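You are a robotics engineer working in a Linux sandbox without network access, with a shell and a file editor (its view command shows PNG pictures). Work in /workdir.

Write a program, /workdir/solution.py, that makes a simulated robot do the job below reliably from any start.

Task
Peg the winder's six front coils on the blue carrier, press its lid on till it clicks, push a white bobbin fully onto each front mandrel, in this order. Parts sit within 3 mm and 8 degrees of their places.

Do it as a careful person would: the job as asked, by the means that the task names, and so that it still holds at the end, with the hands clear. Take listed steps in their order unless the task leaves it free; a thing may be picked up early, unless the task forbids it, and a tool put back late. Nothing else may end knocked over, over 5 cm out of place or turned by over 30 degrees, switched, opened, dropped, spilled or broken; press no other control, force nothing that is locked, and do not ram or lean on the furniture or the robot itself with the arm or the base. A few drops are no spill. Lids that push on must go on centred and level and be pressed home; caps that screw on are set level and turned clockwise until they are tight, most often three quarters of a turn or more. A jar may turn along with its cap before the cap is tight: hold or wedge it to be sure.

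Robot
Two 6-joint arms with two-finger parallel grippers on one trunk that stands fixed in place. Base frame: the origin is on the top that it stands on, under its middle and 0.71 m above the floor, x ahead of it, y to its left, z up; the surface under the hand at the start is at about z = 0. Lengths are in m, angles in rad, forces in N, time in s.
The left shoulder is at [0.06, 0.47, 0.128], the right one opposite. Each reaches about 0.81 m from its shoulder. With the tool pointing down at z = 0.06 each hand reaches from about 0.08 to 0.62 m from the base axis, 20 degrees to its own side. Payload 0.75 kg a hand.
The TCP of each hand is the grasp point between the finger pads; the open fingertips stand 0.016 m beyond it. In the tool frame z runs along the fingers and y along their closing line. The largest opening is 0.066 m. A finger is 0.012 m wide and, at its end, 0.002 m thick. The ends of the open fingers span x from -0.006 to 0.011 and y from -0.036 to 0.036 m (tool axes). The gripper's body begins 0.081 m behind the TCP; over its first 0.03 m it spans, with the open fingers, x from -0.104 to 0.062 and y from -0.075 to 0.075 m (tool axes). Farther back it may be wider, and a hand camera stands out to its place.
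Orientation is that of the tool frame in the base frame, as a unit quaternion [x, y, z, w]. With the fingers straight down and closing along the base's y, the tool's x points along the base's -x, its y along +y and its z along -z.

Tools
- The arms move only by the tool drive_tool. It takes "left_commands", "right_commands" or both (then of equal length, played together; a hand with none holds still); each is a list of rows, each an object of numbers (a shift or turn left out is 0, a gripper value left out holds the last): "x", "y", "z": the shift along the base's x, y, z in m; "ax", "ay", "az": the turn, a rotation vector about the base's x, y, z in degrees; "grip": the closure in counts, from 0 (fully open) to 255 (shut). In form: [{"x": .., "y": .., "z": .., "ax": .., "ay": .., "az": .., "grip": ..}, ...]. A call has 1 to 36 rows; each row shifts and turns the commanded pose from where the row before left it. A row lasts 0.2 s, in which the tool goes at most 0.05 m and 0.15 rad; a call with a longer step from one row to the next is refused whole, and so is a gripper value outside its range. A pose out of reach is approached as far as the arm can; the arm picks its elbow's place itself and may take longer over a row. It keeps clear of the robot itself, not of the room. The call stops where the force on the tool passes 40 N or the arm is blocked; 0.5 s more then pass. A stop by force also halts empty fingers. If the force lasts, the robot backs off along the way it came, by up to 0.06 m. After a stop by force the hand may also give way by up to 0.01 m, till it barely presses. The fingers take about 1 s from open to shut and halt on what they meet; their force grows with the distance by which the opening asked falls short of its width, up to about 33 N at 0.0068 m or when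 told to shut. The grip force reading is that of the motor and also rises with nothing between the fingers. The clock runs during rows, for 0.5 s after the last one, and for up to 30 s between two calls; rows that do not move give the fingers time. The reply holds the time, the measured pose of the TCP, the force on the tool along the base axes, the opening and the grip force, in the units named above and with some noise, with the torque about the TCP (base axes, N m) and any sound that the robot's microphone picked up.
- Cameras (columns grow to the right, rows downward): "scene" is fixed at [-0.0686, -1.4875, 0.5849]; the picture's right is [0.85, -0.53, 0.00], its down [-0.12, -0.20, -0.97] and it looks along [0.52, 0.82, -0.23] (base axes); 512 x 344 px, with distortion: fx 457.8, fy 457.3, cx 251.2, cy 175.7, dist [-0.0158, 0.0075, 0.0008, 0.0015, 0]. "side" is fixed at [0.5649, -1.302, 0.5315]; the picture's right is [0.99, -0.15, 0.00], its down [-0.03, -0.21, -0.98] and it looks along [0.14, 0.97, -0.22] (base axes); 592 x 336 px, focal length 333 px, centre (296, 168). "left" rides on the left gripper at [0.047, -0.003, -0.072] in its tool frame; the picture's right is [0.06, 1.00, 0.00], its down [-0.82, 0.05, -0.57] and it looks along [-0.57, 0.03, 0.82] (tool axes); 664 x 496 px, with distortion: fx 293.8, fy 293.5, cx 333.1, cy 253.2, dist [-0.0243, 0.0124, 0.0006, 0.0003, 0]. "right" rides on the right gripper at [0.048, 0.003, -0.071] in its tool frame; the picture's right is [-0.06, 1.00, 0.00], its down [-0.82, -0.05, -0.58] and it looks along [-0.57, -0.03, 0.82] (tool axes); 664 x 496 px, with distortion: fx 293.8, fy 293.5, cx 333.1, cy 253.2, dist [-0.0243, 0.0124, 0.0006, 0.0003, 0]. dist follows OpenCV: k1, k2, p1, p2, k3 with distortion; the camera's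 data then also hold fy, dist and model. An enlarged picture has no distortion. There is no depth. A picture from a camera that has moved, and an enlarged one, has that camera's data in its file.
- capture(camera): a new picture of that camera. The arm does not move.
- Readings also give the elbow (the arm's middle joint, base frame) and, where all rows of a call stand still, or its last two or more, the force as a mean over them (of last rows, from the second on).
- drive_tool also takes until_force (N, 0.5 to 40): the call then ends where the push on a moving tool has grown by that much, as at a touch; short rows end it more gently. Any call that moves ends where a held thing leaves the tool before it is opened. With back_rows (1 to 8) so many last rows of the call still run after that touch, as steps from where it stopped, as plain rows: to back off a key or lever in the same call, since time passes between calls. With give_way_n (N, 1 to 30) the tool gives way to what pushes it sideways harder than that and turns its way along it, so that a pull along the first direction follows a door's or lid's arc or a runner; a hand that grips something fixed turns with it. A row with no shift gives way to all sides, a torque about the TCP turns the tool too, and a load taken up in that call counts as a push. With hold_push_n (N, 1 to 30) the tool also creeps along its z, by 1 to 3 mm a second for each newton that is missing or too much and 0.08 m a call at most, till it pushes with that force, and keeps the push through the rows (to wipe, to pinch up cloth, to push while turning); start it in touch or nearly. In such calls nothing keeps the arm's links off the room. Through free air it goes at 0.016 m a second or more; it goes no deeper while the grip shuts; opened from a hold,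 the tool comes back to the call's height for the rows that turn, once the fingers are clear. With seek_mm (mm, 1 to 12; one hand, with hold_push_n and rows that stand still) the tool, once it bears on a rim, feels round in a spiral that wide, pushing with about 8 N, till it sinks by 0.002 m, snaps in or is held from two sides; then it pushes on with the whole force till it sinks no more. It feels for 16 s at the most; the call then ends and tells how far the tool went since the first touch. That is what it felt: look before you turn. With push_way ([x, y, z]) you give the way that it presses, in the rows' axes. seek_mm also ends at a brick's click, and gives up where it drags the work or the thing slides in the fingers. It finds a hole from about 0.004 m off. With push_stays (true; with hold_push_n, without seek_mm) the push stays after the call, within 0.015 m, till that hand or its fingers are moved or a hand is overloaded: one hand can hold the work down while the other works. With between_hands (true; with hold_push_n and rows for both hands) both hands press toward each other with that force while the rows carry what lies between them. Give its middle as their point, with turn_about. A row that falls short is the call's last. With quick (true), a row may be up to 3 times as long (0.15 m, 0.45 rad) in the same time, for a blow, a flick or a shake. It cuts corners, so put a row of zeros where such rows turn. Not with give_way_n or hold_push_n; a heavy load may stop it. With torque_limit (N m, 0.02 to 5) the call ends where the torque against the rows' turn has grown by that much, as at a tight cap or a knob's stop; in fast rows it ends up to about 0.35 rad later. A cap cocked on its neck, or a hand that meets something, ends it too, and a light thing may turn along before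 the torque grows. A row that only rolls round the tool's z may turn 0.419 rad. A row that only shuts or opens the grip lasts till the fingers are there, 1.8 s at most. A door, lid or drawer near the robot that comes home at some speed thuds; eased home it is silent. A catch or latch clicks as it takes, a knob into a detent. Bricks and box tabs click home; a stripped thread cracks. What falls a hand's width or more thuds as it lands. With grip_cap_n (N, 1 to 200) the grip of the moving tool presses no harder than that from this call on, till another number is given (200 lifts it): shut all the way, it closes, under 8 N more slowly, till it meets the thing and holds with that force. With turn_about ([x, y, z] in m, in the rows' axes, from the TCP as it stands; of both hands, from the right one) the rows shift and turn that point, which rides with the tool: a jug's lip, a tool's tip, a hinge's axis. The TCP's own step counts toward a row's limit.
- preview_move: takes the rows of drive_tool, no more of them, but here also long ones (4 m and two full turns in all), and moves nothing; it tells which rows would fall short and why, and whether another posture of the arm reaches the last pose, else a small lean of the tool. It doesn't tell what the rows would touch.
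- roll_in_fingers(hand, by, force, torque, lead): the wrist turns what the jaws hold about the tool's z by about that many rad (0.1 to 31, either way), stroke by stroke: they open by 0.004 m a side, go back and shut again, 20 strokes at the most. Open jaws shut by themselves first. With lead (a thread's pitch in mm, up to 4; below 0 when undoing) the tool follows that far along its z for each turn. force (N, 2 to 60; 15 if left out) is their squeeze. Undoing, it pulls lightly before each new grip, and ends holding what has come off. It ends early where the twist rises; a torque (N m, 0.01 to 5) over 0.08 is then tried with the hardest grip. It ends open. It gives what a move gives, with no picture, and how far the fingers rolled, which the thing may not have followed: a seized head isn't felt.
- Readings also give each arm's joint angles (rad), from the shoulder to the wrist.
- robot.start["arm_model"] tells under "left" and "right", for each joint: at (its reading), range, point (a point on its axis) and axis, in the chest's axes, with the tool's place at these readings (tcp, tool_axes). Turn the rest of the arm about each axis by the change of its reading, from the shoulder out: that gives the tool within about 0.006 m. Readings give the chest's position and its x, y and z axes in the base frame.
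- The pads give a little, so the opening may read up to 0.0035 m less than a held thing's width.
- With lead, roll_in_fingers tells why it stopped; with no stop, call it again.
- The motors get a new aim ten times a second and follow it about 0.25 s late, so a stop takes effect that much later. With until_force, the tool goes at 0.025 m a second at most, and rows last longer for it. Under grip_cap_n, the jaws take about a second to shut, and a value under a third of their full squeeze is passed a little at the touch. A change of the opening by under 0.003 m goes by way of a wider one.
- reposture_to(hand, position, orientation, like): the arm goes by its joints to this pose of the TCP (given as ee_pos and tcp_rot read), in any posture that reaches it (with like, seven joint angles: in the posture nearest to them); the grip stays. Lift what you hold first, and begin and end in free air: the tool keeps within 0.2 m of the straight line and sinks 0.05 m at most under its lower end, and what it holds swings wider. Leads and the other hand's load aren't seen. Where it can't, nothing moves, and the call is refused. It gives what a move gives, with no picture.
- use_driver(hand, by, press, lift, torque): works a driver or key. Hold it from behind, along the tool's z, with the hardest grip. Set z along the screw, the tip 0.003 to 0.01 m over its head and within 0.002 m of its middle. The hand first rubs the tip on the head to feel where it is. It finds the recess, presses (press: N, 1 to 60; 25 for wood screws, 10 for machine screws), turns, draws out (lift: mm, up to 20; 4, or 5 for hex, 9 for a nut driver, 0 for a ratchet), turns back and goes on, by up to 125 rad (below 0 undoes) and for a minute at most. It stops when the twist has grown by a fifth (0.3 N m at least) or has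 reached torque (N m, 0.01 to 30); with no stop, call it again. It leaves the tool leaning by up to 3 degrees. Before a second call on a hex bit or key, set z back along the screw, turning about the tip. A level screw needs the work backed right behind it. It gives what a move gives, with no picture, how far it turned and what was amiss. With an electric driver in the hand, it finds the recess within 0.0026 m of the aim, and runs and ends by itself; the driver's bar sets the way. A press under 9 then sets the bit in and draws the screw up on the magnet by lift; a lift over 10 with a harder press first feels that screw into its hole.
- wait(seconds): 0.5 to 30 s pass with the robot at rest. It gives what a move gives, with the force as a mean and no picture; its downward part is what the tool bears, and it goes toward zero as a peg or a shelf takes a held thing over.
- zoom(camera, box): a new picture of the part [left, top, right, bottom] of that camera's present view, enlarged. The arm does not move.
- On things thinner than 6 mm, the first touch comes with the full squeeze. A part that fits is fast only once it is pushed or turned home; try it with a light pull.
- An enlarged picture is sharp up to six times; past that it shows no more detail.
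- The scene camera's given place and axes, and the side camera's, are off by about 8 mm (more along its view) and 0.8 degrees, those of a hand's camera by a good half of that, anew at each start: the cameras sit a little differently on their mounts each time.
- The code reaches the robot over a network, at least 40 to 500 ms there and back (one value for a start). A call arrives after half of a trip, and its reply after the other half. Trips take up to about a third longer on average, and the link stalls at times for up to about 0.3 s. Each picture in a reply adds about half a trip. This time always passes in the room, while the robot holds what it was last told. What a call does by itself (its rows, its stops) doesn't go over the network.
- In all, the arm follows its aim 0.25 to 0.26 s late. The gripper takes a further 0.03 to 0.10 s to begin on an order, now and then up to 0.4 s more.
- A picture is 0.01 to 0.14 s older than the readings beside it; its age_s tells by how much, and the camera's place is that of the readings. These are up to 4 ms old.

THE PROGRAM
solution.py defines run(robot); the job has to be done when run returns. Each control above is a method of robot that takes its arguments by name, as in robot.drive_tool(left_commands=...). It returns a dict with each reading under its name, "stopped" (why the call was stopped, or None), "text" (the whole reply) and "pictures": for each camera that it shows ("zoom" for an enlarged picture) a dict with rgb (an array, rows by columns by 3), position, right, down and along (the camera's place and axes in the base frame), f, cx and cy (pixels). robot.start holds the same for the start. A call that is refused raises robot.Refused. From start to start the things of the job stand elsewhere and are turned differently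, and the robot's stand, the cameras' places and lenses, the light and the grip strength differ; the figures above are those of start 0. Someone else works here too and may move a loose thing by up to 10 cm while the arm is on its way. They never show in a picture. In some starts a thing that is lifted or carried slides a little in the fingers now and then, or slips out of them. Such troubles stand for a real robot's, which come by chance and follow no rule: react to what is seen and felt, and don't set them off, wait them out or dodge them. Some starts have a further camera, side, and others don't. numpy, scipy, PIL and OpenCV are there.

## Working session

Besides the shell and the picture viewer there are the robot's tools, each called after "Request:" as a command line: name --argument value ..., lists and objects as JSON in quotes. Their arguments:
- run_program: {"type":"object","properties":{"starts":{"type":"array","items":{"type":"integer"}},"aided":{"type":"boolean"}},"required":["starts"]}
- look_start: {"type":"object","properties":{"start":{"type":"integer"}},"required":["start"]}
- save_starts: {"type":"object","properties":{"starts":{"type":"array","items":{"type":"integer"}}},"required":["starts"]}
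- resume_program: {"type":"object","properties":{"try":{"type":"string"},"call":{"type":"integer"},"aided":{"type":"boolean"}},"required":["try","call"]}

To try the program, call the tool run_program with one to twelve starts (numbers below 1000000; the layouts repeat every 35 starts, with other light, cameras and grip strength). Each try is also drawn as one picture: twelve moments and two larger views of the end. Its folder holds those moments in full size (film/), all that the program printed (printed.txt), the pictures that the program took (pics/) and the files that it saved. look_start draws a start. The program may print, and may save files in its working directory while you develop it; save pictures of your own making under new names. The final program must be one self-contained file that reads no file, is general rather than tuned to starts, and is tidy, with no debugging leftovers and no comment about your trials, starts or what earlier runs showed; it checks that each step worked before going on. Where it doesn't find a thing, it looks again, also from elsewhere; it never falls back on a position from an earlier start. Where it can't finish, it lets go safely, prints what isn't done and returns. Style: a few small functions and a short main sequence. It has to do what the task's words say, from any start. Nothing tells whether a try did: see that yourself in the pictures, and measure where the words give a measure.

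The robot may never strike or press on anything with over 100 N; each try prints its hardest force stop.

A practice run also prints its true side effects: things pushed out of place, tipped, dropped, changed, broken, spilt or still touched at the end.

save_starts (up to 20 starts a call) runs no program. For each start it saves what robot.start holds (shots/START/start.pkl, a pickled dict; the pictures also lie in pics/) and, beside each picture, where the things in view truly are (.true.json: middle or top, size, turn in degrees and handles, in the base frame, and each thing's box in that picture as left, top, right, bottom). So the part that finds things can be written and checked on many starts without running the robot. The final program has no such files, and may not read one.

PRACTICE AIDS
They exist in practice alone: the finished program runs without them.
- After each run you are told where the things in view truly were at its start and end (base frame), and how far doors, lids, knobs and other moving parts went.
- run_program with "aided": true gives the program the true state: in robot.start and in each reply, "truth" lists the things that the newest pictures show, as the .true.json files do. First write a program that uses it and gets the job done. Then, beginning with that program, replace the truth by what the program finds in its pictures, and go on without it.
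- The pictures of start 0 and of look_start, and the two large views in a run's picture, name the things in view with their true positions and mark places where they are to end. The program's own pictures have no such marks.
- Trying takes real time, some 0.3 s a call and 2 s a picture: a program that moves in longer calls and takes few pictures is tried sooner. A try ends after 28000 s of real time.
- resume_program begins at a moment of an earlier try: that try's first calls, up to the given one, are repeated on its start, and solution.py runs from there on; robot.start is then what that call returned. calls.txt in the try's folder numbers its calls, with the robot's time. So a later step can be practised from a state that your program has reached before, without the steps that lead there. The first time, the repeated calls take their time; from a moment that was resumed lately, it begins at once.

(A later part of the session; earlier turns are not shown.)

```bash
cd /workdir && cat src/geo.py src/models.py
```

```text
from collections import namedtuple
from contextlib import suppress
from itertools import product
from types import SimpleNamespace

import cv2
import numpy as np
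from scipy.ndimage import gaussian_filter1d
from scipy.spatial import ConvexHull
from scipy.spatial.transform import Rotation

MM = 1e-3
DEG = np.pi / 180
EX, EY, EZ = np.eye(3)


# ---------------------------------------------------------------- poses (4 x 4 matrices)

def pose(at=(0, 0, 0), rot=np.eye(3)):
    T = np.eye(4)
    T[:3, :3], T[:3, 3] = rot, at
    return T


def turn(vector):
    return Rotation.from_rotvec(vector).as_matrix()


def turn_of(rot):
    return Rotation.from_matrix(rot).as_rotvec()


def inv(T):
    return pose(-T[:3, :3].T @ T[:3, 3], T[:3, :3].T)


def apply(T, points):
    return np.asarray(points) @ T[:3, :3].T + T[:3, 3]


def unit(v):
    return v / (np.linalg.norm(v, axis=-1, keepdims=True) + 1e-12)


def shifted(T, x=0.0, y=0.0, z=0.0):
    """T moved along its own axes."""
    return T @ pose((x, y, z))


def spun(T, angle):
    """T turned about its own z."""
    return T @ pose(rot=turn(EZ * angle))


def tool(tilt, yaw=0.0):
    """The axes of a tool that is tilted forward from straight down, and then turned about the vertical (degrees)."""
    return turn(EZ * yaw * DEG) @ turn(EY * (180 - tilt) * DEG)


def gap(A, B):
    """Shift and turn from A to B, in A's axes."""
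    D = inv(A) @ B
    return np.r_[D[:3, 3], turn_of(D[:3, :3])]


# ---------------------------------------------------------------- wire models of the things (mm)

def rect(half_x, half_y, z, x=0.0, y=0.0):
    return np.array([(x + i * half_x, y + j * half_y, z) for i, j in ((1, 1), (-1, 1), (-1, -1), (1, -1))], float)


def rounded(half_x, half_y, radius, z):
    corners = rect(half_x - radius, half_y - radius, z)
    return np.array([c + radius * np.array([np.cos(a), np.sin(a), 0]) for k, c in enumerate(corners)
                     for a in np.pi / 2 * (k + np.linspace(0, 1, 5))])


class Shape:
    """Short straight edge pieces, and convex solids that may hide them."""

    def __init__(self, piece):
        self.piece, self.ends, self.solids = piece, np.zeros((0, 2, 3)), []

    def lines(self, starts, stops):
        for a, b in zip(np.asarray(starts, float), np.asarray(stops, float)):
            marks = np.linspace(a, b, int(np.linalg.norm(b - a) / self.piece) + 2) * MM
            self.ends = np.concatenate([self.ends, np.stack([marks[:-1], marks[1:]], 1)])
        return self

    def ring(self, points):
        return self.lines(points, np.roll(points, -1, 0))

    def solid(self, *rings):
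        self.solids.append(np.unique(ConvexHull(np.vstack(rings) * MM).equations.round(8), axis=0))
        return self

    def block(self, low, high):
        return self.ring(low).ring(high).lines(low, high).solid(low, high)

    def add(self, other, at):
        at = np.array(at) * MM
        self.ends = np.concatenate([self.ends, other.ends + at])
        self.solids += [np.c_[planes[:, :3], planes[:, 3] - planes[:, :3] @ at] for planes in other.solids]
        return self

    def hides(self, eye, points, grow=-0.05 * MM):
        """Which of the points can't be seen from the eye (both in the shape's axes)."""
        hidden = np.zeros(len(points), bool)
        for planes in self.solids:
            slope = (points - eye) @ planes[:, :3].T
            with np.errstate(divide="ignore", invalid="ignore"):
                t = (grow - planes[:, 3] - planes[:, :3] @ eye) / slope
            enter = np.where(slope < 0, t, 0).max(1)
            hidden |= enter < np.where(slope >= 0, t, 1).min(1).clip(max=1)
        return hidden


# ---------------------------------------------------------------- pictures and model fitting

class View:
    """A picture without distortion. Poses given to it are in the camera's axes."""

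    def __init__(self, picture):
        self.f, self.centre = picture["f"], np.array([picture["cx"], picture["cy"]])
        self.rgb = np.ascontiguousarray(picture["rgb"])
        self.size = np.array(self.rgb.shape[1::-1])
        if "dist" in picture:
            lens = np.array([[self.f, 0, self.centre[0]], [0, self.f, self.centre[1]], [0, 0, 1]])
            given = lens * [[1, 1, 1], [1, picture["fy"] / self.f, 1], [1, 1, 1]]
            maps = cv2.initUndistortRectifyMap(given, np.array(picture["dist"], float), None, lens,
                                               tuple(self.size), cv2.CV_32FC1)
            self.rgb = cv2.remap(self.rgb, *maps, cv2.INTER_CUBIC, borderMode=cv2.BORDER_REPLICATE)
        self.tone = np.sqrt(self.rgb.astype(np.float32) + 8)
        self.blockers = []

    def pixels(self, points):
        return points[..., :2] / np.maximum(points[..., 2:], 1e-3) * self.f + self.centre

    def rays(self, pixels):
        flat = (np.asarray(pixels, float) - self.centre) / self.f
        return np.concatenate([flat, np.ones(flat.shape[:-1] + (1,))], -1)

    def visible(self, shape, T):
        """The shape's edge pieces that show when it lies at T."""
        middle = shape.ends.mean(1)
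        seen = apply(T, middle)
        ends = self.pixels(apply(T, shape.ends))
        keep = (seen[:, 2] > 0.01) & ((ends > 5) & (ends < self.size - 6)).all((1, 2))
        keep &= np.linalg.norm(ends[:, 1] - ends[:, 0], axis=1) > 1
        keep &= ~shape.hides(inv(T)[:3, 3], middle)
        for other, place in self.blockers:
            keep &= ~other.hides(inv(place)[:3, 3], apply(inv(place), seen), grow=1.2 * MM)
        return shape.ends[keep]

    def edges(self, ends, reach):
        """For each piece (pixels): its normal, and how far along it the best edge lies, and how clear it is."""
        middle, half = ends.mean(1), (ends[:, 1] - ends[:, 0]) / 2
        normal = unit(half[:, ::-1] * [1, -1])
        steps = np.arange(-int(reach) - 4, int(reach) + 4.1, 0.5)
        grid = (middle[:, None, None] + normal[:, None, None] * steps[:, None, None]
                + half[:, None, None] * np.linspace(-0.8, 0.8, 7)[:, None]).astype(np.float32)
        strip = cv2.remap(self.tone, grid.reshape(len(ends), -1, 2), None, cv2.INTER_LINEAR,
                          borderMode=cv2.BORDER_REPLICATE).reshape(len(ends), len(steps), 7, 3).mean(2)
        slope = 2 * np.linalg.norm(gaussian_filter1d(strip, 1.8, axis=1, order=1), axis=2)
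        left, mid, right = slope[:, :-2], slope[:, 1:-1], slope[:, 2:]
        place = steps[1:-1] + 0.25 * (left - right) / np.minimum(left - 2 * mid + right, -1e-6)
        clear = np.where((mid > left) & (mid >= right), mid ** 2 / (mid ** 2 + 0.25 ** 2), 0)
        pick = np.arange(len(ends)), (clear * np.sqrt(mid) / (1 + (2 * steps[1:-1] / reach) ** 4)).argmax(1)
        return normal, np.where(clear[pick] > 0, place[pick], 0), clear[pick]

    def fit(self, shape, T, doubt, prior=None, reaches=(8, 6, 4, 3, 2, 2)):
        """Pull the shape onto the picture's edges. doubt: spread of shift and turn about the prior.

        Returns the pose and the share of the visible edges that were found."""
        prior = T if prior is None else prior
        share = 0.0
        for reach in reaches:
            ends = self.visible(shape, T)
            if len(ends) < 8:
                return T, 0.0
            points = ends.mean(1)
            normal, offset, clear = self.edges(self.pixels(apply(T, ends)), reach)
            target = self.pixels(apply(T, points)) + normal * offset[:, None]
            for _ in range(4):
                seen = apply(T, points)
                miss = ((target - self.pixels(seen)) * normal).sum(1)
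                pull = np.c_[normal, -(normal * seen[:, :2]).sum(1) / seen[:, 2]] * self.f / seen[:, 2:] @ T[:3, :3]
                rows = np.c_[pull, np.cross(points, pull)]
                weight = clear / (1 + (3 * miss / reach) ** 2) / (0.5 + reach / 4) ** 2
                step = np.linalg.solve((rows.T * weight) @ rows + np.diag(doubt ** -2.0),
                                       rows.T @ (weight * miss) + gap(T, prior) / doubt ** 2)
                T = T @ pose(step[:3], turn(step[3:]))
            share = np.mean((clear > 0.4) & (np.abs(miss) < 1.3))
        return T, share

    def edge_maps(self, shrink):
        """How clear an edge runs through each pixel, for eight directions of its normal."""
        small = cv2.GaussianBlur(cv2.resize(self.tone, None, fx=1 / shrink, fy=1 / shrink,
                                            interpolation=cv2.INTER_AREA), (0, 0), 0.7)
        gx, gy = (cv2.Sobel(small, cv2.CV_32F, i, 1 - i, scale=1 / 8) for i in (1, 0))
        across = [np.linalg.norm(gx * np.cos(a) + gy * np.sin(a), axis=2) for a in np.arange(8) * np.pi / 8]
        maps = []
        for k in range(8):
            strength = np.maximum(across[k] - 1.5 * across[k - 4], 0)
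            strength = (strength / (strength + 0.25)).astype(np.float32)
            maps.append(cv2.GaussianBlur(strength, (0, 0), 0.6) - cv2.GaussianBlur(strength, (0, 0), 4))
        return maps

    def search(self, shape, guesses, radius, shrink=2, keep=4):
        """Slide each guess over the picture, by up to radius (m). Returns the best poses, best first."""
        far = int(radius * self.f / guesses[0][2, 3] / shrink) + 1
        maps = [np.pad(m, far + 1) for m in self.edge_maps(shrink)]
        found = []
        for T in guesses:
            ends = self.pixels(apply(T, self.visible(shape, T)))
            if len(ends) < 8:
                continue
            run = ends[:, 1] - ends[:, 0]
            ways = np.rint(np.arctan2(-run[:, 0], run[:, 1]) * 8 / np.pi).astype(int) % 8
            spots = np.rint((ends.mean(1) + 0.5) / shrink - 0.5).astype(int) + 1
            score = sum(maps[k][v:v + 2 * far + 1, u:u + 2 * far + 1] for k, (u, v) in zip(ways, spots)) / len(ends)
            v, u = np.unravel_index(score.argmax(), score.shape)
            slide = np.array([u - far, v - far, 0]) * shrink * T[2, 3] / self.f
            found.append((score.max(), pose(slide) @ T))
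        return [T for _, T in sorted(found, key=lambda item: -item[0])[:keep]]
from geo import *


# ---------------------------------------------------------------- the things
# Each has its origin amid its top or outer face, z into it and y along its length.

def part_shape(piece=3.1):
    """A coil or bobbin."""
    face = rounded(11.85, 12.85, 8.4, 0)
    shape = Shape(piece).ring(face).solid(face, face + EZ).ring(face + 17.8 * EZ)
    return shape.ring(rect(5.3, 11.75, -0.06)).ring(rect(4.15, 4.15, -0.06)).solid(rect(5, 5, 1), rect(5, 5, 17.8))


def carrier_shape(coils):
    """With coils on so many pegs. Its origin is level with their tops."""
    shape = Shape(5).ring(rect(44.3, 70.3, 25.7)).ring(rect(45, 71, 29.5)).solid(rect(45, 71, 30), rect(44.5, 70.5, 25.7))
    deck = rect(39.8, 65.6, 25), rect(39.8, 65.6, 22), rect(38.3, 64, 19)
    shape.ring(deck[0]).ring(deck[1]).ring(deck[2]).solid(*deck)
    for x, y in PEGS[:coils]:
        shape.add(part_shape(4.5), (x, y, 0))
    for x, y in PEGS[coils:]:
        neck, tip = rect(3.7, 3.7, 6.5, x, y), rect(2.45, 2.45, 4, x, y)
        shape.block(rect(3.7, 3.7, 19, x, y), neck).ring(tip).solid(neck, tip)
    return shape


def mandrel_shape():
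    """A bare mandrel on its holder, in the axes of a part that sits on it."""
    tip, neck, foot = rect(2.65, 2.65, 1), rect(3.93, 3.93, 3.5), rect(3.93, 3.93, 19)
    return Shape(2.5).ring(rect(11.8, 11.8, 19.3)).ring(tip).ring(neck).lines(neck, foot).solid(tip, neck, foot)


def handle_shape():
    """The lid's blue handle."""
    return Shape(2.5).block(rect(6.3, 22, 0), rect(6.3, 22, 15.8))


def finger_shape(width):
    """The edges of both fingers: origin between their tips, in the tool's axes."""
    shape = Shape(3)
    for side in np.array([(1, 1, 1), (1, -1, 1)]):
        half = width / MM / 2 - 0.12
        near, far, outer = np.array([(4.78, half, 0), (-4.78, half, 0), (4.78, half + 2.8, 0)])
        shape.lines(np.array([near, far, outer]) * side,
                    np.array([far, far + (-8.8, 2.4, -25), outer + (5.35, 9.7, -25)]) * side)
    return shape


def finger_blocks(width):
    """The room that the fingers take up."""
    shape = Shape(3)
    for side in np.array([(1, 1, 1), (1, -1, 1)]):
        half = width / MM / 2
        shape.solid(rect(4.8, 1.4, 0, 0, half + 1.4) * side, rect(22, 11, -50, 0, half + 12) * side)
    return shape


def blue(r, g, b):
    return (b > 1.3 * g + 8) & (b > 1.6 * r)


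def white(r, g, b):
    """Patches where a disc of a part's size is lighter than the ring round it."""
    light = cv2.blur(np.minimum(r, b), (2, 2))
    ways = np.array([(np.cos(a), np.sin(a)) for a in np.arange(12) * np.pi / 6])
    ring = lambda radius: [np.roll(light, way, (0, 1)) for way in np.rint(ways * radius).astype(int)]
    score = np.percentile(ring(4.3), 25, axis=0) / (np.percentile(ring(8.5), 70, axis=0) + 10)
    peaks = (score > 1.05) & (score == cv2.dilate(score, np.ones((13, 13))))
    return cv2.dilate(peaks.astype(np.uint8), np.ones((11, 11)))


def black(r, g, b):
    light = r + g + b
    return light < 0.45 * cv2.morphologyEx(light, cv2.MORPH_CLOSE, np.ones((20, 20)))


def green(r, g, b):
    return (g > 1.7 * r + 10) & (g > 0.9 * b)


# span: of a picture of it; width, depth: of the grip on it; height, colour, outline: as it stands on the table
Kind = namedtuple("Kind", "name shape span width depth height colour outline", defaults=[None] * 5)
PEGS = [(x, y) for y in (44, 0, -44) for x in (-21, 21)]
PART = part_shape()
COIL = Kind("coil", PART, 0.035, 0.026, 0.015, 0.019, black, (0.026, 0.028))
BOBBIN = Kind("bobbin", PART, 0.035, 0.026, 0.0135, 0.025, white, (0.026, 0.028))
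CARRIERS = [Kind("carrier", carrier_shape(coils), 0.11, 0.0074, 0.011, 0.03, blue, (0.08, 0.125)) for coils in range(7)]
LID = Kind("lid", handle_shape(), 0.06, 0.044, 0.011, 0.047, blue, (0.017, 0.045))
MANDREL = Kind("mandrel", mandrel_shape(), 0.04)
```

```bash
cd /workdir && cat src/hand.py; cat tools/build.py; cat tools/drop.py; cat solution.py; cat /tmp/solution_dev.py
```

```text
from models import *


# ---------------------------------------------------------------- an arm with its gripper and camera

JOINTS = [0, 1, 3, 4, 5, 6]
STIFFNESS = np.array([72, 150, 170, 60, 110, 10])
OFFSET_SPREAD = np.array([0.5, 0.5, 0.5, 1.5, 1.5, 1])
WAIST_TORQUE = 4.3
DOWN, AHEAD = tool(0), tool(90)
TIPS = pose((0.0025, 0, 0.016))
STILL = np.zeros(6)
PECKS = np.array([(0, 0), (0, 0)] + sorted(product((-1, 1, -3, 3), repeat=2), key=np.linalg.norm)) * 1.1 * MM


class Trouble(Exception):
    """A step did not work out."""


def twist(A, B):
    """Shift and turn from A to B, in the base's axes."""
    return np.r_[B[:3, 3] - A[:3, 3], turn_of(B[:3, :3] @ A[:3, :3].T)]


def as_row(step):
    return dict(zip(("x", "y", "z", "ax", "ay", "az"), map(float, np.r_[step[:3], step[3:] / DEG])))


def camera_pose(picture):
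    u, _, v = np.linalg.svd(np.c_[picture["right"], picture["down"], picture["along"]])
    return pose(picture["position"], u @ v)


class Hand:
    """Its pose is that of the point between the fingertips; its load is the pose of the held thing from there."""

    def __init__(self, robot, name):
        self.robot, self.name, self.side = robot, name, 1 if name == "left" else -1
        self.model = robot.start["arm_model"][name]
        self.lean, self.slack, self.heard = np.eye(3), STILL, ""
        self.holds, self.load, self.leans_seen = None, None, np.zeros((0, 7))
        self.note(robot.start)
        self.mount = inv(self.tcp) @ camera_pose(robot.start["pictures"][name])
        self.eye = inv(TIPS) @ self.mount

    def note(self, reply):
        value = lambda key: np.array(reply[f"{self.name}_{key}"], float)
        self.tcp = pose(value("ee_pos"), Rotation.from_quat(value("tcp_rot")).as_matrix())
        self.angles, self.force = value("joint angles")[JOINTS], value("wrist_force")
        self.width, self.stopped = float(value("width")), reply["stopped"]
        self.heard += reply["text"]

    @property
    def pose(self):
        read = self.tcp @ TIPS
        return pose(read[:3, 3], self.lean @ read[:3, :3])

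    @property
    def camera(self):
        return self.pose @ self.eye

    @property
    def held(self):
        return self.pose @ self.load

    def tcp_for(self, target):
        return pose(target[:3, 3], self.lean.T @ target[:3, :3]) @ inv(TIPS)

    def kinematics(self, angles):
        """The TCP's pose at these joint angles, and the Jacobian."""
        T, axes = np.eye(4), []
        for k, angle in zip(JOINTS, angles):
            point, axis = apply(T, self.model["point"][k]), T[:3, :3] @ unit(np.array(self.model["axis"][k]))
            rot = turn(axis * (angle - self.model["at"][k]))
            T = pose(point - rot @ point, rot) @ T
            axes.append((point, axis))
        T = T @ pose(self.model["tcp"])
        return T, np.array([np.r_[np.cross(axis, T[:3, 3] - point), axis] for point, axis in axes]).T

    def reaches(self, target):
        rows = [as_row(twist(self.tcp, self.tcp_for(target)))]
        return "fall short" not in self.robot.preview_move(**{f"{self.name}_commands": rows})["text"]

    def drive(self, steps, grip=None, **options):
        rows = [as_row(step) for step in steps]
        if grip is not None:
            rows[0]["grip"] = float(np.clip(255 * (1 - grip / 0.066), 0, 255))
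        self.note(self.robot.drive_tool(**{f"{self.name}_commands": rows}, **options))
        if self.stopped:
            self.slack = STILL

    def grip(self, width):
        self.drive([STILL], grip=width)

    def move(self, ways, stride, **options):
        """Straight moves, one after the other. Joints that turn back are led through their friction's dead band."""
        steps, angles = [], self.angles
        for way in ways:
            count = int(max(np.linalg.norm(way[:3]) / stride, np.linalg.norm(way[3:]) / 0.11)) + 1
            for _ in range(count):
                J = self.kinematics(angles)[1]
                change, band = in_joints(J, way / count), dead_band(J)
                lead = J @ (band * (np.clip(self.slack + change * count / 3e-3, -1, 1) - self.slack))
                lead /= max(1, np.linalg.norm(lead[:3]) / 0.018, np.linalg.norm(lead[3:]) / 0.038)
                self.slack = self.slack + in_joints(J, lead) / band
                steps.append(way / count + lead)
                angles = angles + change
        for first in range(0, len(steps), 36):
            self.drive(steps[first:first + 36], **options)
            if self.stopped:
                break

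    def travel(self, *targets, stride=0.03, **options):
        stops = [self.tcp] + [self.tcp_for(target) for target in targets]
        self.move([twist(a, b) for a, b in zip(stops, stops[1:])], stride, **options)
        if self.stopped or np.linalg.norm(twist(self.tcp, stops[-1])[:3]) > 0.035:
            raise Trouble(f"the {self.name} hand did not get where it was sent")

    def push(self, way, stride=0.002, **options):
        """Shift the command. Returns how far the hand followed."""
        start = self.tcp[:3, 3]
        self.move([np.r_[way, 0, 0, 0]], stride, **options)
        return (self.tcp[:3, 3] - start) @ unit(way)

    def approach(self, target, axis, within=0.7 * MM, tries=6):
        """Run up to the target along the axis till the reading is on it, so that no joint has to turn back later."""
        J = self.kinematics(self.angles)[1]
        joints = in_joints(J, np.r_[axis * 0.008, 0, 0, 0])
        run = J @ (np.sign(joints) * np.maximum(np.abs(joints), 0.008))
        run[:3] += axis * max(0.008 - run[:3] @ axis, 0)
        for k in range(tries):
            way = twist(self.tcp, self.tcp_for(target)) * (1 if k < 2 else 0.7)
            self.move([way - run, STILL] + [run / 4] * 4, 0.02)
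            miss = twist(self.pose, target)
            beside = np.linalg.norm(np.cross(miss[:3], axis))
            if beside < within and abs(miss[:3] @ axis) < 1.5 * MM and np.linalg.norm(miss[3:]) < 1.2 * DEG:
                break

    def enter(self, seat, tip, depth):
        """Feel the held part onto a pin whose tip it meets that far before its seat; push it on gently by the depth."""
        axis, enough = seat[:3, 2], 0.47 * depth
        for x, y in PECKS:
            self.approach(shifted(seat, x, y, -tip - 0.0035) @ inv(self.load), axis)
            self.push(axis * (0.0035 + depth), until_force=5)
            went = gap(seat, self.held)[2] + tip
            if went > enough:
                return
            enough = min(enough, went + 0.4 * depth)
        raise Trouble(f"a {self.holds.name} did not find its pin")

    def spring(self, force):
        """How far the command must lead the soft arm to press with that force. The weak waist is spared."""
        here, J = self.kinematics(self.angles)
        waist = J[:3, 0] @ force
        force = force + EY * (np.clip(waist, -WAIST_TORQUE, WAIST_TORQUE) - waist) / J[1, 0]
        return twist(here, self.kinematics(self.angles + J[:3].T @ force / STIFFNESS)[0])

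    def slide(self, axis, length, force, most):
        """Force a tight thing along the axis, by that length or till the most force fails. Returns how far it went."""
        start, lead, sent = self.tcp[:3, 3], self.spring(force), 0.002
        done = lambda: (self.tcp[:3, 3] - start) @ axis
        self.push(axis * sent)
        self.drive([lead / 4] * 4 + [STILL])
        limit = most
        while done() < length and sent < length + 0.03 and -self.force @ axis < limit and not self.stopped:
            sent += 0.002
            limit = most + 6 * (self.push(axis * 0.002) > 0.6 * MM)
        went = done()
        if not self.stopped:
            self.drive([(np.r_[axis * (went - sent), 0, 0, 0] - lead) / 4] * 4 + [STILL])
        return went

    def view(self, middle=None, span=0.0):
        """A picture of the hand's camera; with a middle, enlarged to about that span (m) around it."""
        if middle is None:
            picture = self.robot.capture(camera=self.name)["pictures"][self.name]
        else:
            lens, seen = self.robot.start["pictures"][self.name], apply(inv(self.camera), middle)
            size = np.array(lens["rgb"].shape[1::-1])
            half = size / 2 * np.clip(span * lens["f"] / seen[2] / size[1], 0.17, 0.95)
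            spot = np.clip(seen[:2] / seen[2] * lens["f"] + (lens["cx"], lens["cy"]), half, size - half)
            box = [int(v) for v in np.r_[spot - half, spot + half]]
            picture = self.robot.zoom(camera=self.name, box=box)["pictures"]["zoom"]
        self.tcp = camera_pose(picture) @ inv(self.mount)
        view = View(picture)
        view.blockers = [(finger_blocks(self.width), inv(self.eye))]
        return view

    def find_fingers(self):
        """Learn where the camera sits, as seen from the fingertips. Returns the share of their edges that showed."""
        view, shape, guess = self.view(self.pose[:3, 3], 0.065), finger_shape(self.width), inv(self.eye)
        view.blockers = []
        guesses = [pose(guess[:3, 3] * k, guess[:3, :3]) for k in np.arange(0.86, 1.15, 0.015)]
        fits = [view.fit(shape, T, np.r_[[0.01] * 3, [0.004] * 3]) for T in view.search(shape, guesses, 0.015)]
        T, share = max(fits, key=lambda fit: fit[1])
        self.eye = inv(T)
        return share

    def locate(self, view, shape, guess, radius, spins):
        """The pose of a shape near its guessed pose, and the share of its edges that showed."""
        T = inv(self.camera) @ guess
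        steps = int(min(radius / T[2, 3], 0.3) / 0.04)
        guesses = [spun(pose(T[:3, 3] * (1 + 0.04 * k), T[:3, :3]), a * DEG)
                   for k in range(-steps, steps + 1) for a in spins]
        doubt = np.r_[[0.01] * 3, [3 * DEG] * 2, 5 * DEG]
        fits = [view.fit(shape, T, doubt) for T in view.search(shape, guesses, radius, shrink=3)]
        T, share = max(fits, key=lambda fit: fit[1], default=(T, 0))
        return self.camera @ T, share

    def look(self, kind, guess, radius, spins=(0,), least=0.55):
        """The pose of a thing within the radius of its guessed pose."""
        view = self.view(guess[:3, 3], kind.span + 2 * radius)
        if self.holds not in (None, kind):
            view.blockers.append((self.holds.shape, inv(self.eye) @ self.load))
        found, share = self.locate(view, kind.shape, guess, radius, spins)
        if share < least:
            raise Trouble(f"the {kind.name} was not seen where it was expected")
        return found

    def level(self, seen, axes=None):
        """Correct the hand's lean so that the seen thing stands upright, or gets these axes. Returns its pose."""
        fix = turn(np.cross(seen[:3, 2], -EZ)) if axes is None else axes @ seen[:3, :3].T
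        self.lean, tips = fix @ self.lean, self.pose[:3, 3]
        rows = np.c_[self.kinematics(self.angles)[1][3:], turn_of(self.lean)]
        self.leans_seen = np.vstack([self.leans_seen, rows[:2] if axes is None else rows])
        return pose(tips - fix @ tips, fix) @ seen

    def guess_lean(self):
        """Take the lean for this posture from the joint offsets that best explain all leans seen so far."""
        rows, leans = self.leans_seen[:, :6], self.leans_seen[:, 6]
        offsets = np.linalg.solve(rows.T @ rows + np.diag(OFFSET_SPREAD ** -2), rows.T @ leans)
        self.lean = turn(self.kinematics(self.angles)[1][3:] @ offsets)

    def home_in(self, kind, thing, stance, spins=(-4, 0, 4)):
        """Look at a thing from a stance before it, till it is seen just where it is expected. Returns its pose."""
        for _ in range(4):
            self.travel(stance(thing))
            seen = self.look(kind, thing, 0.02, spins, least=0.5)
            change, thing = gap(thing, seen), self.level(seen, AHEAD if thing[0, 2] > 0.9 else None)
            if np.linalg.norm(change[:3]) < 0.008 and np.linalg.norm(change[3:5]) < 3 * DEG:
                return thing
        raise Trouble(f"the {kind.name} was not seen clearly")


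def in_joints(J, step):
    return np.linalg.solve(J.T @ J + 1e-5 * np.eye(6), J.T @ step)


def dead_band(J):
    """How far each joint trails its command. The shoulder's friction grows with the arm's reach."""
    lever = abs(J[2, 1] - 0.12 * np.cross(J[3:, 1], J[3:, 5])[2])
    return np.array([4.7, 28 * lever + 0.1, 8.5, 3, 2.7, 5.5]) * 1e-3
import re
head='"""Peg the winder\'s six front coils on the carrier, press its lid on, and push a bobbin onto each mandrel."""\n'
parts=[open(f'/workdir/src/{n}.py').read() for n in ('geo','models','hand','job')]
parts=[re.sub(r'^from (geo|models|hand) import \*\n+','',p) for p in parts]
open('/workdir/solution.py','w').write(head+'\n\n'.join(p.rstrip('\n')+'\n' for p in parts))
"""dev only: let a held thing fall on purpose, to practise the recovery"""
from dbg import *
def plan(drops):
    """drops: list of [kind name, tag, nth such travel, fraction]"""
    _t=H.Hand.travel; count={}
    def travel(self,*targets,**k):
        if self.holds:
            key=(self.holds.name,S['R'].tag); count[key]=count.get(key,0)+1
            for d in drops:
                if tuple(d[:3])==key+(count[key],):
                    A,B=self.pose,targets[-1]; g=gap(A,B)*d[3]
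                    _t(self,A@pose(g[:3],turn(g[3:])))
                    say('@@ DROP',d,self.pose[:3,3]*1e3)
                    self.grip(0.066); self.drive([STILL]*3); self.grip(0)
                    raise Trouble('dropped on purpose')
        return _t(self,*targets,**k)
    H.Hand.travel=travel
import sys,os; sys.path.insert(0,'/workdir/tools')
from drop import *
P=[[('lid','put_down',1,.5),('lid','close_lid',1,.5),('bobbin','face',4,.3)],
   [('lid','close_lid',1,1),('bobbin','face',3,.05)],
   [('lid','close_lid',2,1),('bobbin','face',5,.05)],
   [('lid','close_lid',3,1),('bobbin','hand_over_bobbin',1,.5)],
   [('lid','close_lid',1,.05),('bobbin','put_down',1,.5)],
   [('lid','close_lid',1,.8),('bobbin','face',4,1)],
   [('coil','hover',4,1)],
   [('coil','hover',5,.6)],
   [('coil','hover',4,.05)],
   [('coil','peg_coil',3,1)],
   [('coil','hover',6,.7)],
   [('coil','hover',1,.7)]]
plan(P[int(os.getcwd().split('start')[-1])-210])
run=dev(J.run)
import sys; sys.path.insert(0,'/workdir/tools')
from dbg import *
run=dev(J.run)
```

```bash
cd /workdir && cp solution.py /tmp/solution_drop.py && cat tools/dbg.py && cat tools/tr.sh && for s in 210 211 212 213 214 215 216 217 218 219 220 221; do echo "=== $s"; grep -n -E "@@|Trouble|!!|Stopped" runs/033_start$s/log.txt | cut -c1-200 | head -24; done
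```

```text
"""dev only: hooks that log looks and steps"""
from rec import *
import hand as H, job as J, functools
from job import *
S={'k':0,'R':None,'depth':0}
def say(*a): print('  '*S['depth']+' '.join(str(x) for x in a))
_loc=H.Hand.locate
def locate(self,view,shape,guess,radius,spins):
    T,sh=_loc(self,view,shape,guess,radius,spins); S['k']+=1
    name=[k.name for k in (COIL,*CARRIERS,LID,MANDREL) if k.shape is shape]; name=name[0] if name else 'x'
    keep('v%03d'%S['k'],draw(view,shape,inv(self.camera)@T))
    S['R'].log[-1].update(view=S['k'],kind_=name,camera=self.camera,found=T,guess=guess,share=sh,eye=self.eye,width=self.width,load=self.load if self.holds else None,hand=self.name)
    say('look v%03d'%S['k'],name,'sh %.2f'%sh,mmdeg(gap(guess,T)),'at',T[:3,3]*1e3)
    return T,sh
H.Hand.locate=locate
def wrap(mod,name):
    f=getattr(mod,name)
    @functools.wraps(f)
    def g(*a,**k):
        R=S['R']; old=R.tag; R.tag=name; n=R.n
        if name not in QUIET: say('>',name,a[0].name[0] if a and hasattr(a[0],'name') else '',*[x.name for x in a[1:] if isinstance(x,Kind)],'call',n)
        S['depth']+=1
        try:
            r=f(*a,**k)
            if name in('slide','find_fingers'): say(name,'-> %.4f'%r)
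            if name=='enter': say('entered',mmdeg(gap(a[1],a[0].held)))
            if name=='approach': say('approach',R.n-n,'calls, miss',mmdeg(gap(a[1],a[0].pose)))
            if name=='sightings': say('sightings',[tuple(int(v*1e3) for v in T[:2,3]) for T in r])
            if name=='tray_edge': say('tray %.3f'%r)
            if name=='lean_for': say('lean',int(round(-turn_of(r[:3,:3])[1]/DEG)))
            if name=='part_on' and r is not None: say('part on',mmdeg(gap(a[1].pose,r)))
            if name=='regard_load': say('load',mmdeg(gap(np.eye(4),a[0].load)))
            return r
        except Trouble as e:
            if not hasattr(e,'told'): e.told=1; say('!! TROUBLE at',R.n,'in',name,':',e,'|',(a[0].stopped or '')[20:70])
            raise
        finally: S['depth']-=1; R.tag=old
    setattr(mod,name,g); globals()[name]=g
QUIET={'tray_edge','part_on','find_carrier','reach_carrier','pick_out','approach','sightings','lean_for','regard_load','find_fingers','hover','face','slide','touch_down','lift','let_go','rest'}
import inspect
for n,f in list(vars(J).items()):
    if inspect.isfunction(f) and f.__module__=='job' and list(inspect.signature(f).parameters)[:1] in (['hand'],['job'],['self']) and n not in('handy','top_view'): wrap(J,n)
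wrap(J,'attempt') if 0 else None
for n in('approach','slide','find_fingers','enter'): wrap(H.Hand,n)
def dev(main):
    def run(robot):
        R=S['R']=Rec(robot); out=sys.stdout; sys.stdout=open('log.txt','w',buffering=1)
        try: main(R)
        except Exception: traceback.print_exc(file=sys.stdout)
        finally: sys.stdout=out
        R.save()
    return run
#!/bin/bash
# troubles per run
for d in /workdir/runs/$1_start*; do echo "== $(basename $d) grip $(grep -m1 ' lift ' $d/log.txt | awk '{for(i=1;i<=NF;i++) if($i=="w") print $(i+2)}') $(grep -E '^[0-9]+ ' $d/log.txt | tail -1 | awk '{print $1}') calls"; grep -E "TROUBLE|Error|^Stopped|thud|left the tool" $d/log.txt | sed 's/^ *//; s/!! TROUBLE //; s/| .*hand): /| /; s/ where it was expected//' | cut -c1-${2:-110} | head -${3:-8}; done
=== 210
43:    @@ DROP ('lid', 'put_down', 1, 0.5) [ 166.1 -158.1   87.6]
47:    !! TROUBLE at 35 in put_down : dropped on purpose | 
415:  @@ DROP ('lid', 'close_lid', 1, 0.5) [150.6 -95.6 112.7]
419:  !! TROUBLE at 295 in close_lid : dropped on purpose | 
746:      @@ DROP ('bobbin', 'face', 4, 0.3) [ 251.7 -369.3  138.6]
750:      !! TROUBLE at 534 in face : dropped on purpose | 
927:      !! TROUBLE at 664 in find : the bobbin was not found | 
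967:      !! TROUBLE at 696 in grab : the fingers missed the bobbin | 
=== 211
366:      !! TROUBLE at 259 in grab : the lid was not seen where it was expected | 
395:  @@ DROP ('lid', 'close_lid', 1, 1) [205.4  10.  113.5]
399:  !! TROUBLE at 281 in close_lid : dropped on purpose | 
426:      !! TROUBLE at 302 in find : the lid was not found | 
452:      !! TROUBLE at 322 in find : the lid was not found | 
478:      !! TROUBLE at 342 in find : the lid was not found | 
504:      !! TROUBLE at 362 in find : the lid was not found | 
507:Stopped, as the lid was not found. Not done: pressing the lid on, mounting all six bobbins.
=== 212
430:  @@ DROP ('lid', 'close_lid', 2, 1) [206.8   1.2  98.7]
434:  !! TROUBLE at 320 in close_lid : dropped on purpose | 
464:      !! TROUBLE at 344 in find : the lid was not found | 
492:      !! TROUBLE at 366 in find : the lid was not found | 
521:      !! TROUBLE at 389 in find : the lid was not found | 
549:      !! TROUBLE at 411 in find : the lid was not found | 
577:      !! TROUBLE at 433 in find : the lid was not found | 
580:Stopped, as the lid was not found. Not done: pressing the lid on, mounting all six bobbins.
=== 213
405:  @@ DROP ('lid', 'close_lid', 3, 1) [201.4  -3.5  59. ]
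409:  !! TROUBLE at 303 in close_lid : dropped on purpose | 
435:      !! TROUBLE at 323 in find : the lid was not found | 
460:      !! TROUBLE at 342 in find : the lid was not found | 
485:      !! TROUBLE at 361 in find : the lid was not found | 
510:      !! TROUBLE at 380 in find : the lid was not found | 
535:      !! TROUBLE at 399 in find : the lid was not found | 
538:Stopped, as the lid was not found. Not done: pressing the lid on, mounting all six bobbins.
=== 214
392:  @@ DROP ('lid', 'close_lid', 1, 0.05) [ 106.8 -185.2  107.7]
396:  !! TROUBLE at 290 in close_lid : dropped on purpose | 
477:    @@ DROP ('bobbin', 'put_down', 1, 0.5) [ 174.3 -237.5   76.6]
481:    !! TROUBLE at 352 in put_down : dropped on purpose | 
749:      !! TROUBLE at 538 in grab : the fingers did not get round the bobbin | 
767:      !! TROUBLE at 552 in grab : the fingers did not get round the bobbin | ght hand): the force on the tool passed its limit 
785:      !! TROUBLE at 566 in grab : the fingers did not get round the bobbin | ght hand): the force on the tool passed its limit 
804:      !! TROUBLE at 581 in grab : the fingers did not get round the bobbin | ght hand): the force on the tool passed its limit 
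823:      !! TROUBLE at 596 in grab : the fingers did not get round the bobbin | ght hand): the force on the tool passed its limit 
842:      !! TROUBLE at 611 in grab : the fingers did not get round the bobbin | 
845:Stopped, as the fingers did not get round the bobbin. Not done: mounting all six bobbins.
=== 215
368:  @@ DROP ('lid', 'close_lid', 1, 0.8) [171.3 -31.7 113.3]
372:  !! TROUBLE at 268 in close_lid : dropped on purpose | 
402:      !! TROUBLE at 291 in find : the lid was not found | 
431:      !! TROUBLE at 313 in find : the lid was not found | 
460:      !! TROUBLE at 335 in find : the lid was not found | 
489:      !! TROUBLE at 357 in find : the lid was not found | 
518:      !! TROUBLE at 379 in find : the lid was not found | 
521:Stopped, as the lid was not found. Not done: pressing the lid on, mounting all six bobbins.
=== 216
231:            @@ DROP ('coil', 'hover', 4, 1) [205.1   8.  148.2]
235:            !! TROUBLE at 171 in hover : dropped on purpose | 
267:      !! TROUBLE at 199 in find : the coil was not found | 
303:      !! TROUBLE at 230 in find : the coil was not found | 
334:      !! TROUBLE at 256 in find : the coil was not found | 
366:      !! TROUBLE at 282 in find : the coil was not found | 
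393:      !! TROUBLE at 305 in find : the coil was not found | 
396:Stopped, as the coil was not found. Not done: pegging all six coils, pressing the lid on, mounting all six bobbins.
=== 217
289:            @@ DROP ('coil', 'hover', 5, 0.6) [ 280.2 -117.3  182. ]
293:            !! TROUBLE at 210 in hover : dropped on purpose | 
852:      !! TROUBLE at 629 in find : the bobbin was not found | 
906:      !! TROUBLE at 679 in find : the bobbin was not found | 
960:      !! TROUBLE at 729 in find : the bobbin was not found | 
1016:      !! TROUBLE at 781 in find : the bobbin was not found | 
1070:      !! TROUBLE at 831 in find : the bobbin was not found | 
1123:      !! TROUBLE at 880 in find : the bobbin was not found | 
1126:Stopped, as the bobbin was not found. Not done: mounting all six bobbins.
=== 218
234:            @@ DROP ('coil', 'hover', 4, 0.05) [ 371.  -169.9  225.3]
238:            !! TROUBLE at 173 in hover : dropped on purpose | 
279:      !! TROUBLE at 209 in find : the coil was not found | 
318:      !! TROUBLE at 244 in find : the coil was not found | 
353:      !! TROUBLE at 274 in find : the coil was not found | 
393:      !! TROUBLE at 308 in find : the coil was not found | 
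427:      !! TROUBLE at 336 in find : the coil was not found | 
430:Stopped, as the coil was not found. Not done: pegging all six coils, pressing the lid on, mounting all six bobbins.
=== 219
197:    @@ DROP ('coil', 'peg_coil', 3, 1) [242.3   3.5  49.7]
201:    !! TROUBLE at 149 in peg_coil : dropped on purpose | 
254:      !! TROUBLE at 194 in find : the coil was not found | 
=== 220
327:            @@ DROP ('coil', 'hover', 6, 0.7) [ 271.7 -107.5  175.7]
331:            !! TROUBLE at 241 in hover : dropped on purpose | 
375:      !! TROUBLE at 280 in find : the coil was not found | 
416:      !! TROUBLE at 316 in find : the coil was not found | 
445:      !! TROUBLE at 341 in find : the coil was not found | 
479:      !! TROUBLE at 370 in find : the coil was not found | 
505:      !! TROUBLE at 392 in find : the coil was not found | 
508:Stopped, as the coil was not found. Not done: pegging all six coils, pressing the lid on, mounting all six bobbins.
=== 221
97:            @@ DROP ('coil', 'hover', 1, 0.7) [242.9  47.6 169.8]
101:            !! TROUBLE at 76 in hover : dropped on purpose | 
118:      !! TROUBLE at 87 in lean_for : the coil lies out of reach | 
134:      !! TROUBLE at 97 in lean_for : the coil lies out of reach | 
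150:      !! TROUBLE at 107 in lean_for : the coil lies out of reach | 
166:      !! TROUBLE at 117 in lean_for : the coil lies out of reach | 
182:      !! TROUBLE at 127 in lean_for : the coil lies out of reach | 
185:Stopped, as the coil lies out of reach. Not done: pegging all six coils, pressing the lid on, mounting all six bobbins.
```

```bash
cd /workdir && python tools/build.py && python -c "import ast;ast.parse(open('solution.py').read())" && wc -l solution.py && cp solution.py old/solution_built_ctx8a.py && cp -r src old/src_ctx8a
```

```text
1012 solution.py
```

Request:
run_program --starts '[300,301,302,303]'

```text
start 300: the program ran to its end; ended at 968 s after 584 calls; force stops 0; side effects: none; picture: runs/034_start300/film.png
truly, at the start (base frame, m): blue coil carrier middle [0.26, 0.093, 0.013], turned -103.0 degrees; wound coil middle [0.448, 0.124, 0.227], turned -90.0 degrees; wound coil middle [0.448, 0.024, 0.227], turned -90.0 degrees; wound coil middle [0.448, -0.076, 0.227], turned -90.0 degrees; wound coil middle [0.448, -0.176, 0.227], turned -90.0 degrees; wound coil middle [0.448, -0.276, 0.227], turned -90.0 degrees; wound coil middle [0.448, -0.376, 0.227], turned -90.0 degrees; clear carrier lid middle [0.239, -0.076, 0.024], turned -98.0 degrees; wound coil middle [0.685, 0.124, 0.297], turned -90.0 degrees; wound coil middle [0.685, 0.024, 0.297], turned -90.0 degrees; wound coil middle [0.685, -0.076, 0.297], turned -90.0 degrees; wound coil middle [0.685, -0.176, 0.297], turned -90.0 degrees; wound coil middle [0.685, -0.276, 0.297], turned -90.0 degrees; wound coil middle [0.685, -0.376, 0.297], turned -90.0 degrees; white bobbin middle [0.289, -0.342, 0.019], turned -97.0 degrees; white bobbin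 middle [0.284, -0.386, 0.019], turned -97.0 degrees
truly, at the end (base frame, m): blue coil carrier middle [0.201, 0.056, 0.013], turned -89.0 degrees; wound coil middle [0.179, 0.099, 0.021], turned -88.0 degrees; wound coil middle [0.222, 0.056, 0.021], turned -88.0 degrees; wound coil middle [0.18, 0.055, 0.021], turned -89.0 degrees; wound coil middle [0.224, 0.013, 0.021], turned -89.0 degrees; wound coil middle [0.181, 0.012, 0.021], turned -89.0 degrees; clear carrier lid middle [0.201, 0.056, 0.03], turned -89.0 degrees; wound coil middle [0.685, 0.124, 0.297], turned -90.0 degrees; wound coil middle [0.685, 0.024, 0.297], turned -90.0 degrees; wound coil middle [0.685, -0.076, 0.297], turned -90.0 degrees; wound coil middle [0.685, -0.176, 0.297], turned -90.0 degrees; wound coil middle [0.685, -0.276, 0.297], turned -90.0 degrees; wound coil middle [0.685, -0.376, 0.297], turned -90.0 degrees; white bobbin middle [0.449, 0.124, 0.227], turned -90.0 degrees; white bobbin middle [0.449, 0.024, 0.227], turned -90.0 degrees; white bobbin middle [0.449, -0.376, 0.227], turned -90.0 degrees

start 301: the program ran to its end; ended at 1006 s after 593 calls; force stops 0; side effects: none; picture: runs/034_start301/film.png
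truly, at the start (base frame, m): blue coil carrier middle [0.231, 0.093, 0.013], turned -91.0 degrees; wound coil middle [0.398, 0.124, 0.227], turned -90.0 degrees; wound coil middle [0.398, 0.024, 0.227], turned -90.0 degrees; wound coil middle [0.398, -0.076, 0.227], turned -90.0 degrees; wound coil middle [0.398, -0.176, 0.227], turned -90.0 degrees; wound coil middle [0.398, -0.276, 0.227], turned -90.0 degrees; wound coil middle [0.398, -0.376, 0.227], turned -90.0 degrees; clear carrier lid middle [0.227, -0.078, 0.024], turned -81.0 degrees; wound coil middle [0.635, 0.124, 0.297], turned -90.0 degrees; wound coil middle [0.635, 0.024, 0.297], turned -90.0 degrees; wound coil middle [0.635, -0.076, 0.297], turned -90.0 degrees; wound coil middle [0.635, -0.176, 0.297], turned -90.0 degrees; wound coil middle [0.635, -0.276, 0.297], turned -90.0 degrees; wound coil middle [0.635, -0.376, 0.297], turned -90.0 degrees; white bobbin middle [0.227, -0.318, 0.019], turned -71.0 degrees; white bobbin middle [0.241, -0.359, 0.019], turned -71.0 degrees
truly, at the end (base frame, m): blue coil carrier middle [0.197, 0.051, 0.013], turned -90.0 degrees; wound coil middle [0.218, 0.094, 0.021], turned -90.0 degrees; wound coil middle [0.176, 0.094, 0.021], turned -90.0 degrees; wound coil middle [0.218, 0.05, 0.021], turned -90.0 degrees; wound coil middle [0.177, 0.05, 0.021], turned -90.0 degrees; wound coil middle [0.219, 0.007, 0.021], turned -90.0 degrees; wound coil middle [0.177, 0.006, 0.021], turned -90.0 degrees; clear carrier lid middle [0.197, 0.051, 0.03], turned -90.0 degrees; wound coil middle [0.635, 0.124, 0.297], turned -90.0 degrees; wound coil middle [0.635, 0.024, 0.297], turned -90.0 degrees; wound coil middle [0.635, -0.076, 0.297], turned -90.0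 degrees; wound coil middle [0.635, -0.176, 0.297], turned -90.0 degrees; wound coil middle [0.635, -0.276, 0.297], turned -90.0 degrees; wound coil middle [0.635, -0.376, 0.297], turned -90.0 degrees; white bobbin middle [0.399, -0.376, 0.227], turned -90.0 degrees; white bobbin middle [0.399, 0.024, 0.227], turned -90.0 degrees

start 302: the program ran to its end; ended at 847 s after 577 calls; force stops 0; side effects: none; picture: runs/034_start302/film.png
truly, at the start (base frame, m): blue coil carrier middle [0.291, 0.103, 0.013], turned -93.0 degrees; wound coil middle [0.448, 0.124, 0.227], turned -90.0 degrees; wound coil middle [0.448, 0.024, 0.227], turned -90.0 degrees; wound coil middle [0.448, -0.076, 0.227], turned -90.0 degrees; wound coil middle [0.448, -0.176, 0.227], turned -90.0 degrees; wound coil middle [0.448, -0.276, 0.227], turned -90.0 degrees; wound coil middle [0.448, -0.376, 0.227], turned -90.0 degrees; clear carrier lid middle [0.237, -0.062, 0.024], turned -102.0 degrees; wound coil middle [0.685, -0.076, 0.297], turned -90.0 degrees; wound coil middle [0.685, -0.176, 0.297], turned -90.0 degrees; wound coil middle [0.685, -0.276, 0.297], turned -90.0 degrees; wound coil middle [0.685, -0.376, 0.297], turned -90.0 degrees; white bobbin middle [0.288, -0.325, 0.019], turned -72.0 degrees; white bobbin middle [0.302, -0.366, 0.019], turned -72.0 degrees; white bobbin middle [0.315, -0.408, 0.019], turned -72.0 degrees; white bobbin middle [0.248, -0.337, 0.019], turned -72.0 degrees
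truly, at the end (base frame, m): blue coil carrier middle [0.197, 0.059, 0.013], turned -88.0 degrees; wound coil middle [0.216, 0.104, 0.021], turned -88.0 degrees; wound coil middle [0.175, 0.102, 0.021], turned -88.0 degrees; wound coil middle [0.218, 0.059, 0.021], turned -88.0 degrees; wound coil middle [0.176, 0.058, 0.021], turned -90.0 degrees; wound coil middle [0.219, 0.016, 0.021], turned -89.0 degrees; wound coil middle [0.177, 0.014, 0.021], turned -89.0 degrees; clear carrier lid middle [0.197, 0.059, 0.03], turned -88.0 degrees; wound coil middle [0.685, -0.076, 0.297], turned -90.0 degrees; wound coil middle [0.685, -0.176, 0.297], turned -90.0 degrees; wound coil middle [0.685, -0.276, 0.297], turned -90.0 degrees; wound coil middle [0.685, -0.376, 0.297], turned -90.0 degrees; white bobbin middle [0.449, -0.376, 0.227], turned -90.0 degrees; white bobbin middle [0.449, 0.024, 0.227], turned -90.0 degrees; white bobbin middle [0.449, 0.124, 0.227], turned -90.0 degrees; white bobbin middle [0.449, -0.076, 0.227], turned -90.0 degrees

start 303: the program ran to its end; ended at 729 s after 575 calls; force stops 0; side effects: none; picture: runs/034_start303/film.png
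truly, at the start (base frame, m): blue coil carrier middle [0.214, 0.095, 0.013], turned -152.0 degrees; wound coil middle [0.448, 0.124, 0.227], turned -90.0 degrees; wound coil middle [0.448, 0.024, 0.227], turned -90.0 degrees; wound coil middle [0.448, -0.076, 0.227], turned -90.0 degrees; wound coil middle [0.448, -0.176, 0.227], turned -90.0 degrees; wound coil middle [0.448, -0.276, 0.227], turned -90.0 degrees; wound coil middle [0.448, -0.376, 0.227], turned -90.0 degrees; clear carrier lid middle [0.241, -0.072, 0.024], turned -77.0 degrees; wound coil middle [0.685, 0.124, 0.297], turned -90.0 degrees; wound coil middle [0.685, 0.024, 0.297], turned -90.0 degrees; wound coil middle [0.685, -0.076, 0.297], turned -90.0 degrees; wound coil middle [0.685, -0.176, 0.297], turned -90.0 degrees; wound coil middle [0.685, -0.276, 0.297], turned -90.0 degrees; wound coil middle [0.685, -0.376, 0.297], turned -90.0 degrees; white bobbin middle [0.308, -0.328, 0.019], turned -88.0 degrees; white bobbin middle [0.31, -0.372, 0.019], turned -88.0 degrees
truly, at the end (base frame, m): blue coil carrier middle [0.204, 0.057, 0.013], turned -92.0 degrees; wound coil middle [0.226, 0.1, 0.021], turned -91.0 degrees; wound coil middle [0.184, 0.101, 0.021], turned -91.0 degrees; wound coil middle [0.225, 0.056, 0.021], turned -92.0 degrees; wound coil middle [0.183, 0.057, 0.021], turned -92.0 degrees; wound coil middle [0.224, 0.012, 0.021], turned -91.0 degrees; wound coil middle [0.182, 0.013, 0.021], turned -92.0 degrees; clear carrier lid middle [0.204, 0.057, 0.03], turned -92.0 degrees; wound coil middle [0.685, 0.124, 0.297], turned -90.0 degrees; wound coil middle [0.685, 0.024, 0.297], turned -90.0 degrees; wound coil middle [0.685, -0.076, 0.297], turned -90.0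 degrees; wound coil middle [0.685, -0.176, 0.297], turned -90.0 degrees; wound coil middle [0.685, -0.276, 0.297], turned -90.0 degrees; wound coil middle [0.685, -0.376, 0.297], turned -90.0 degrees; white bobbin middle [0.449, -0.376, 0.227], turned -90.0 degrees; white bobbin middle [0.449, 0.024, 0.227], turned -90.0 degrees
```

```bash
cd /workdir && for s in 300 301 302 303; do echo "== $s"; cat runs/034_start$s/printed.txt | head -5; ls runs/034_start$s | tr '\n' ' '; done
```

```text
== 300
calls.txt film film.png pics printed.txt solution.py == 301
calls.txt film film.png pics printed.txt solution.py == 302
calls.txt film film.png pics printed.txt solution.py == 303
calls.txt film film.png pics printed.txt solution.py 
```

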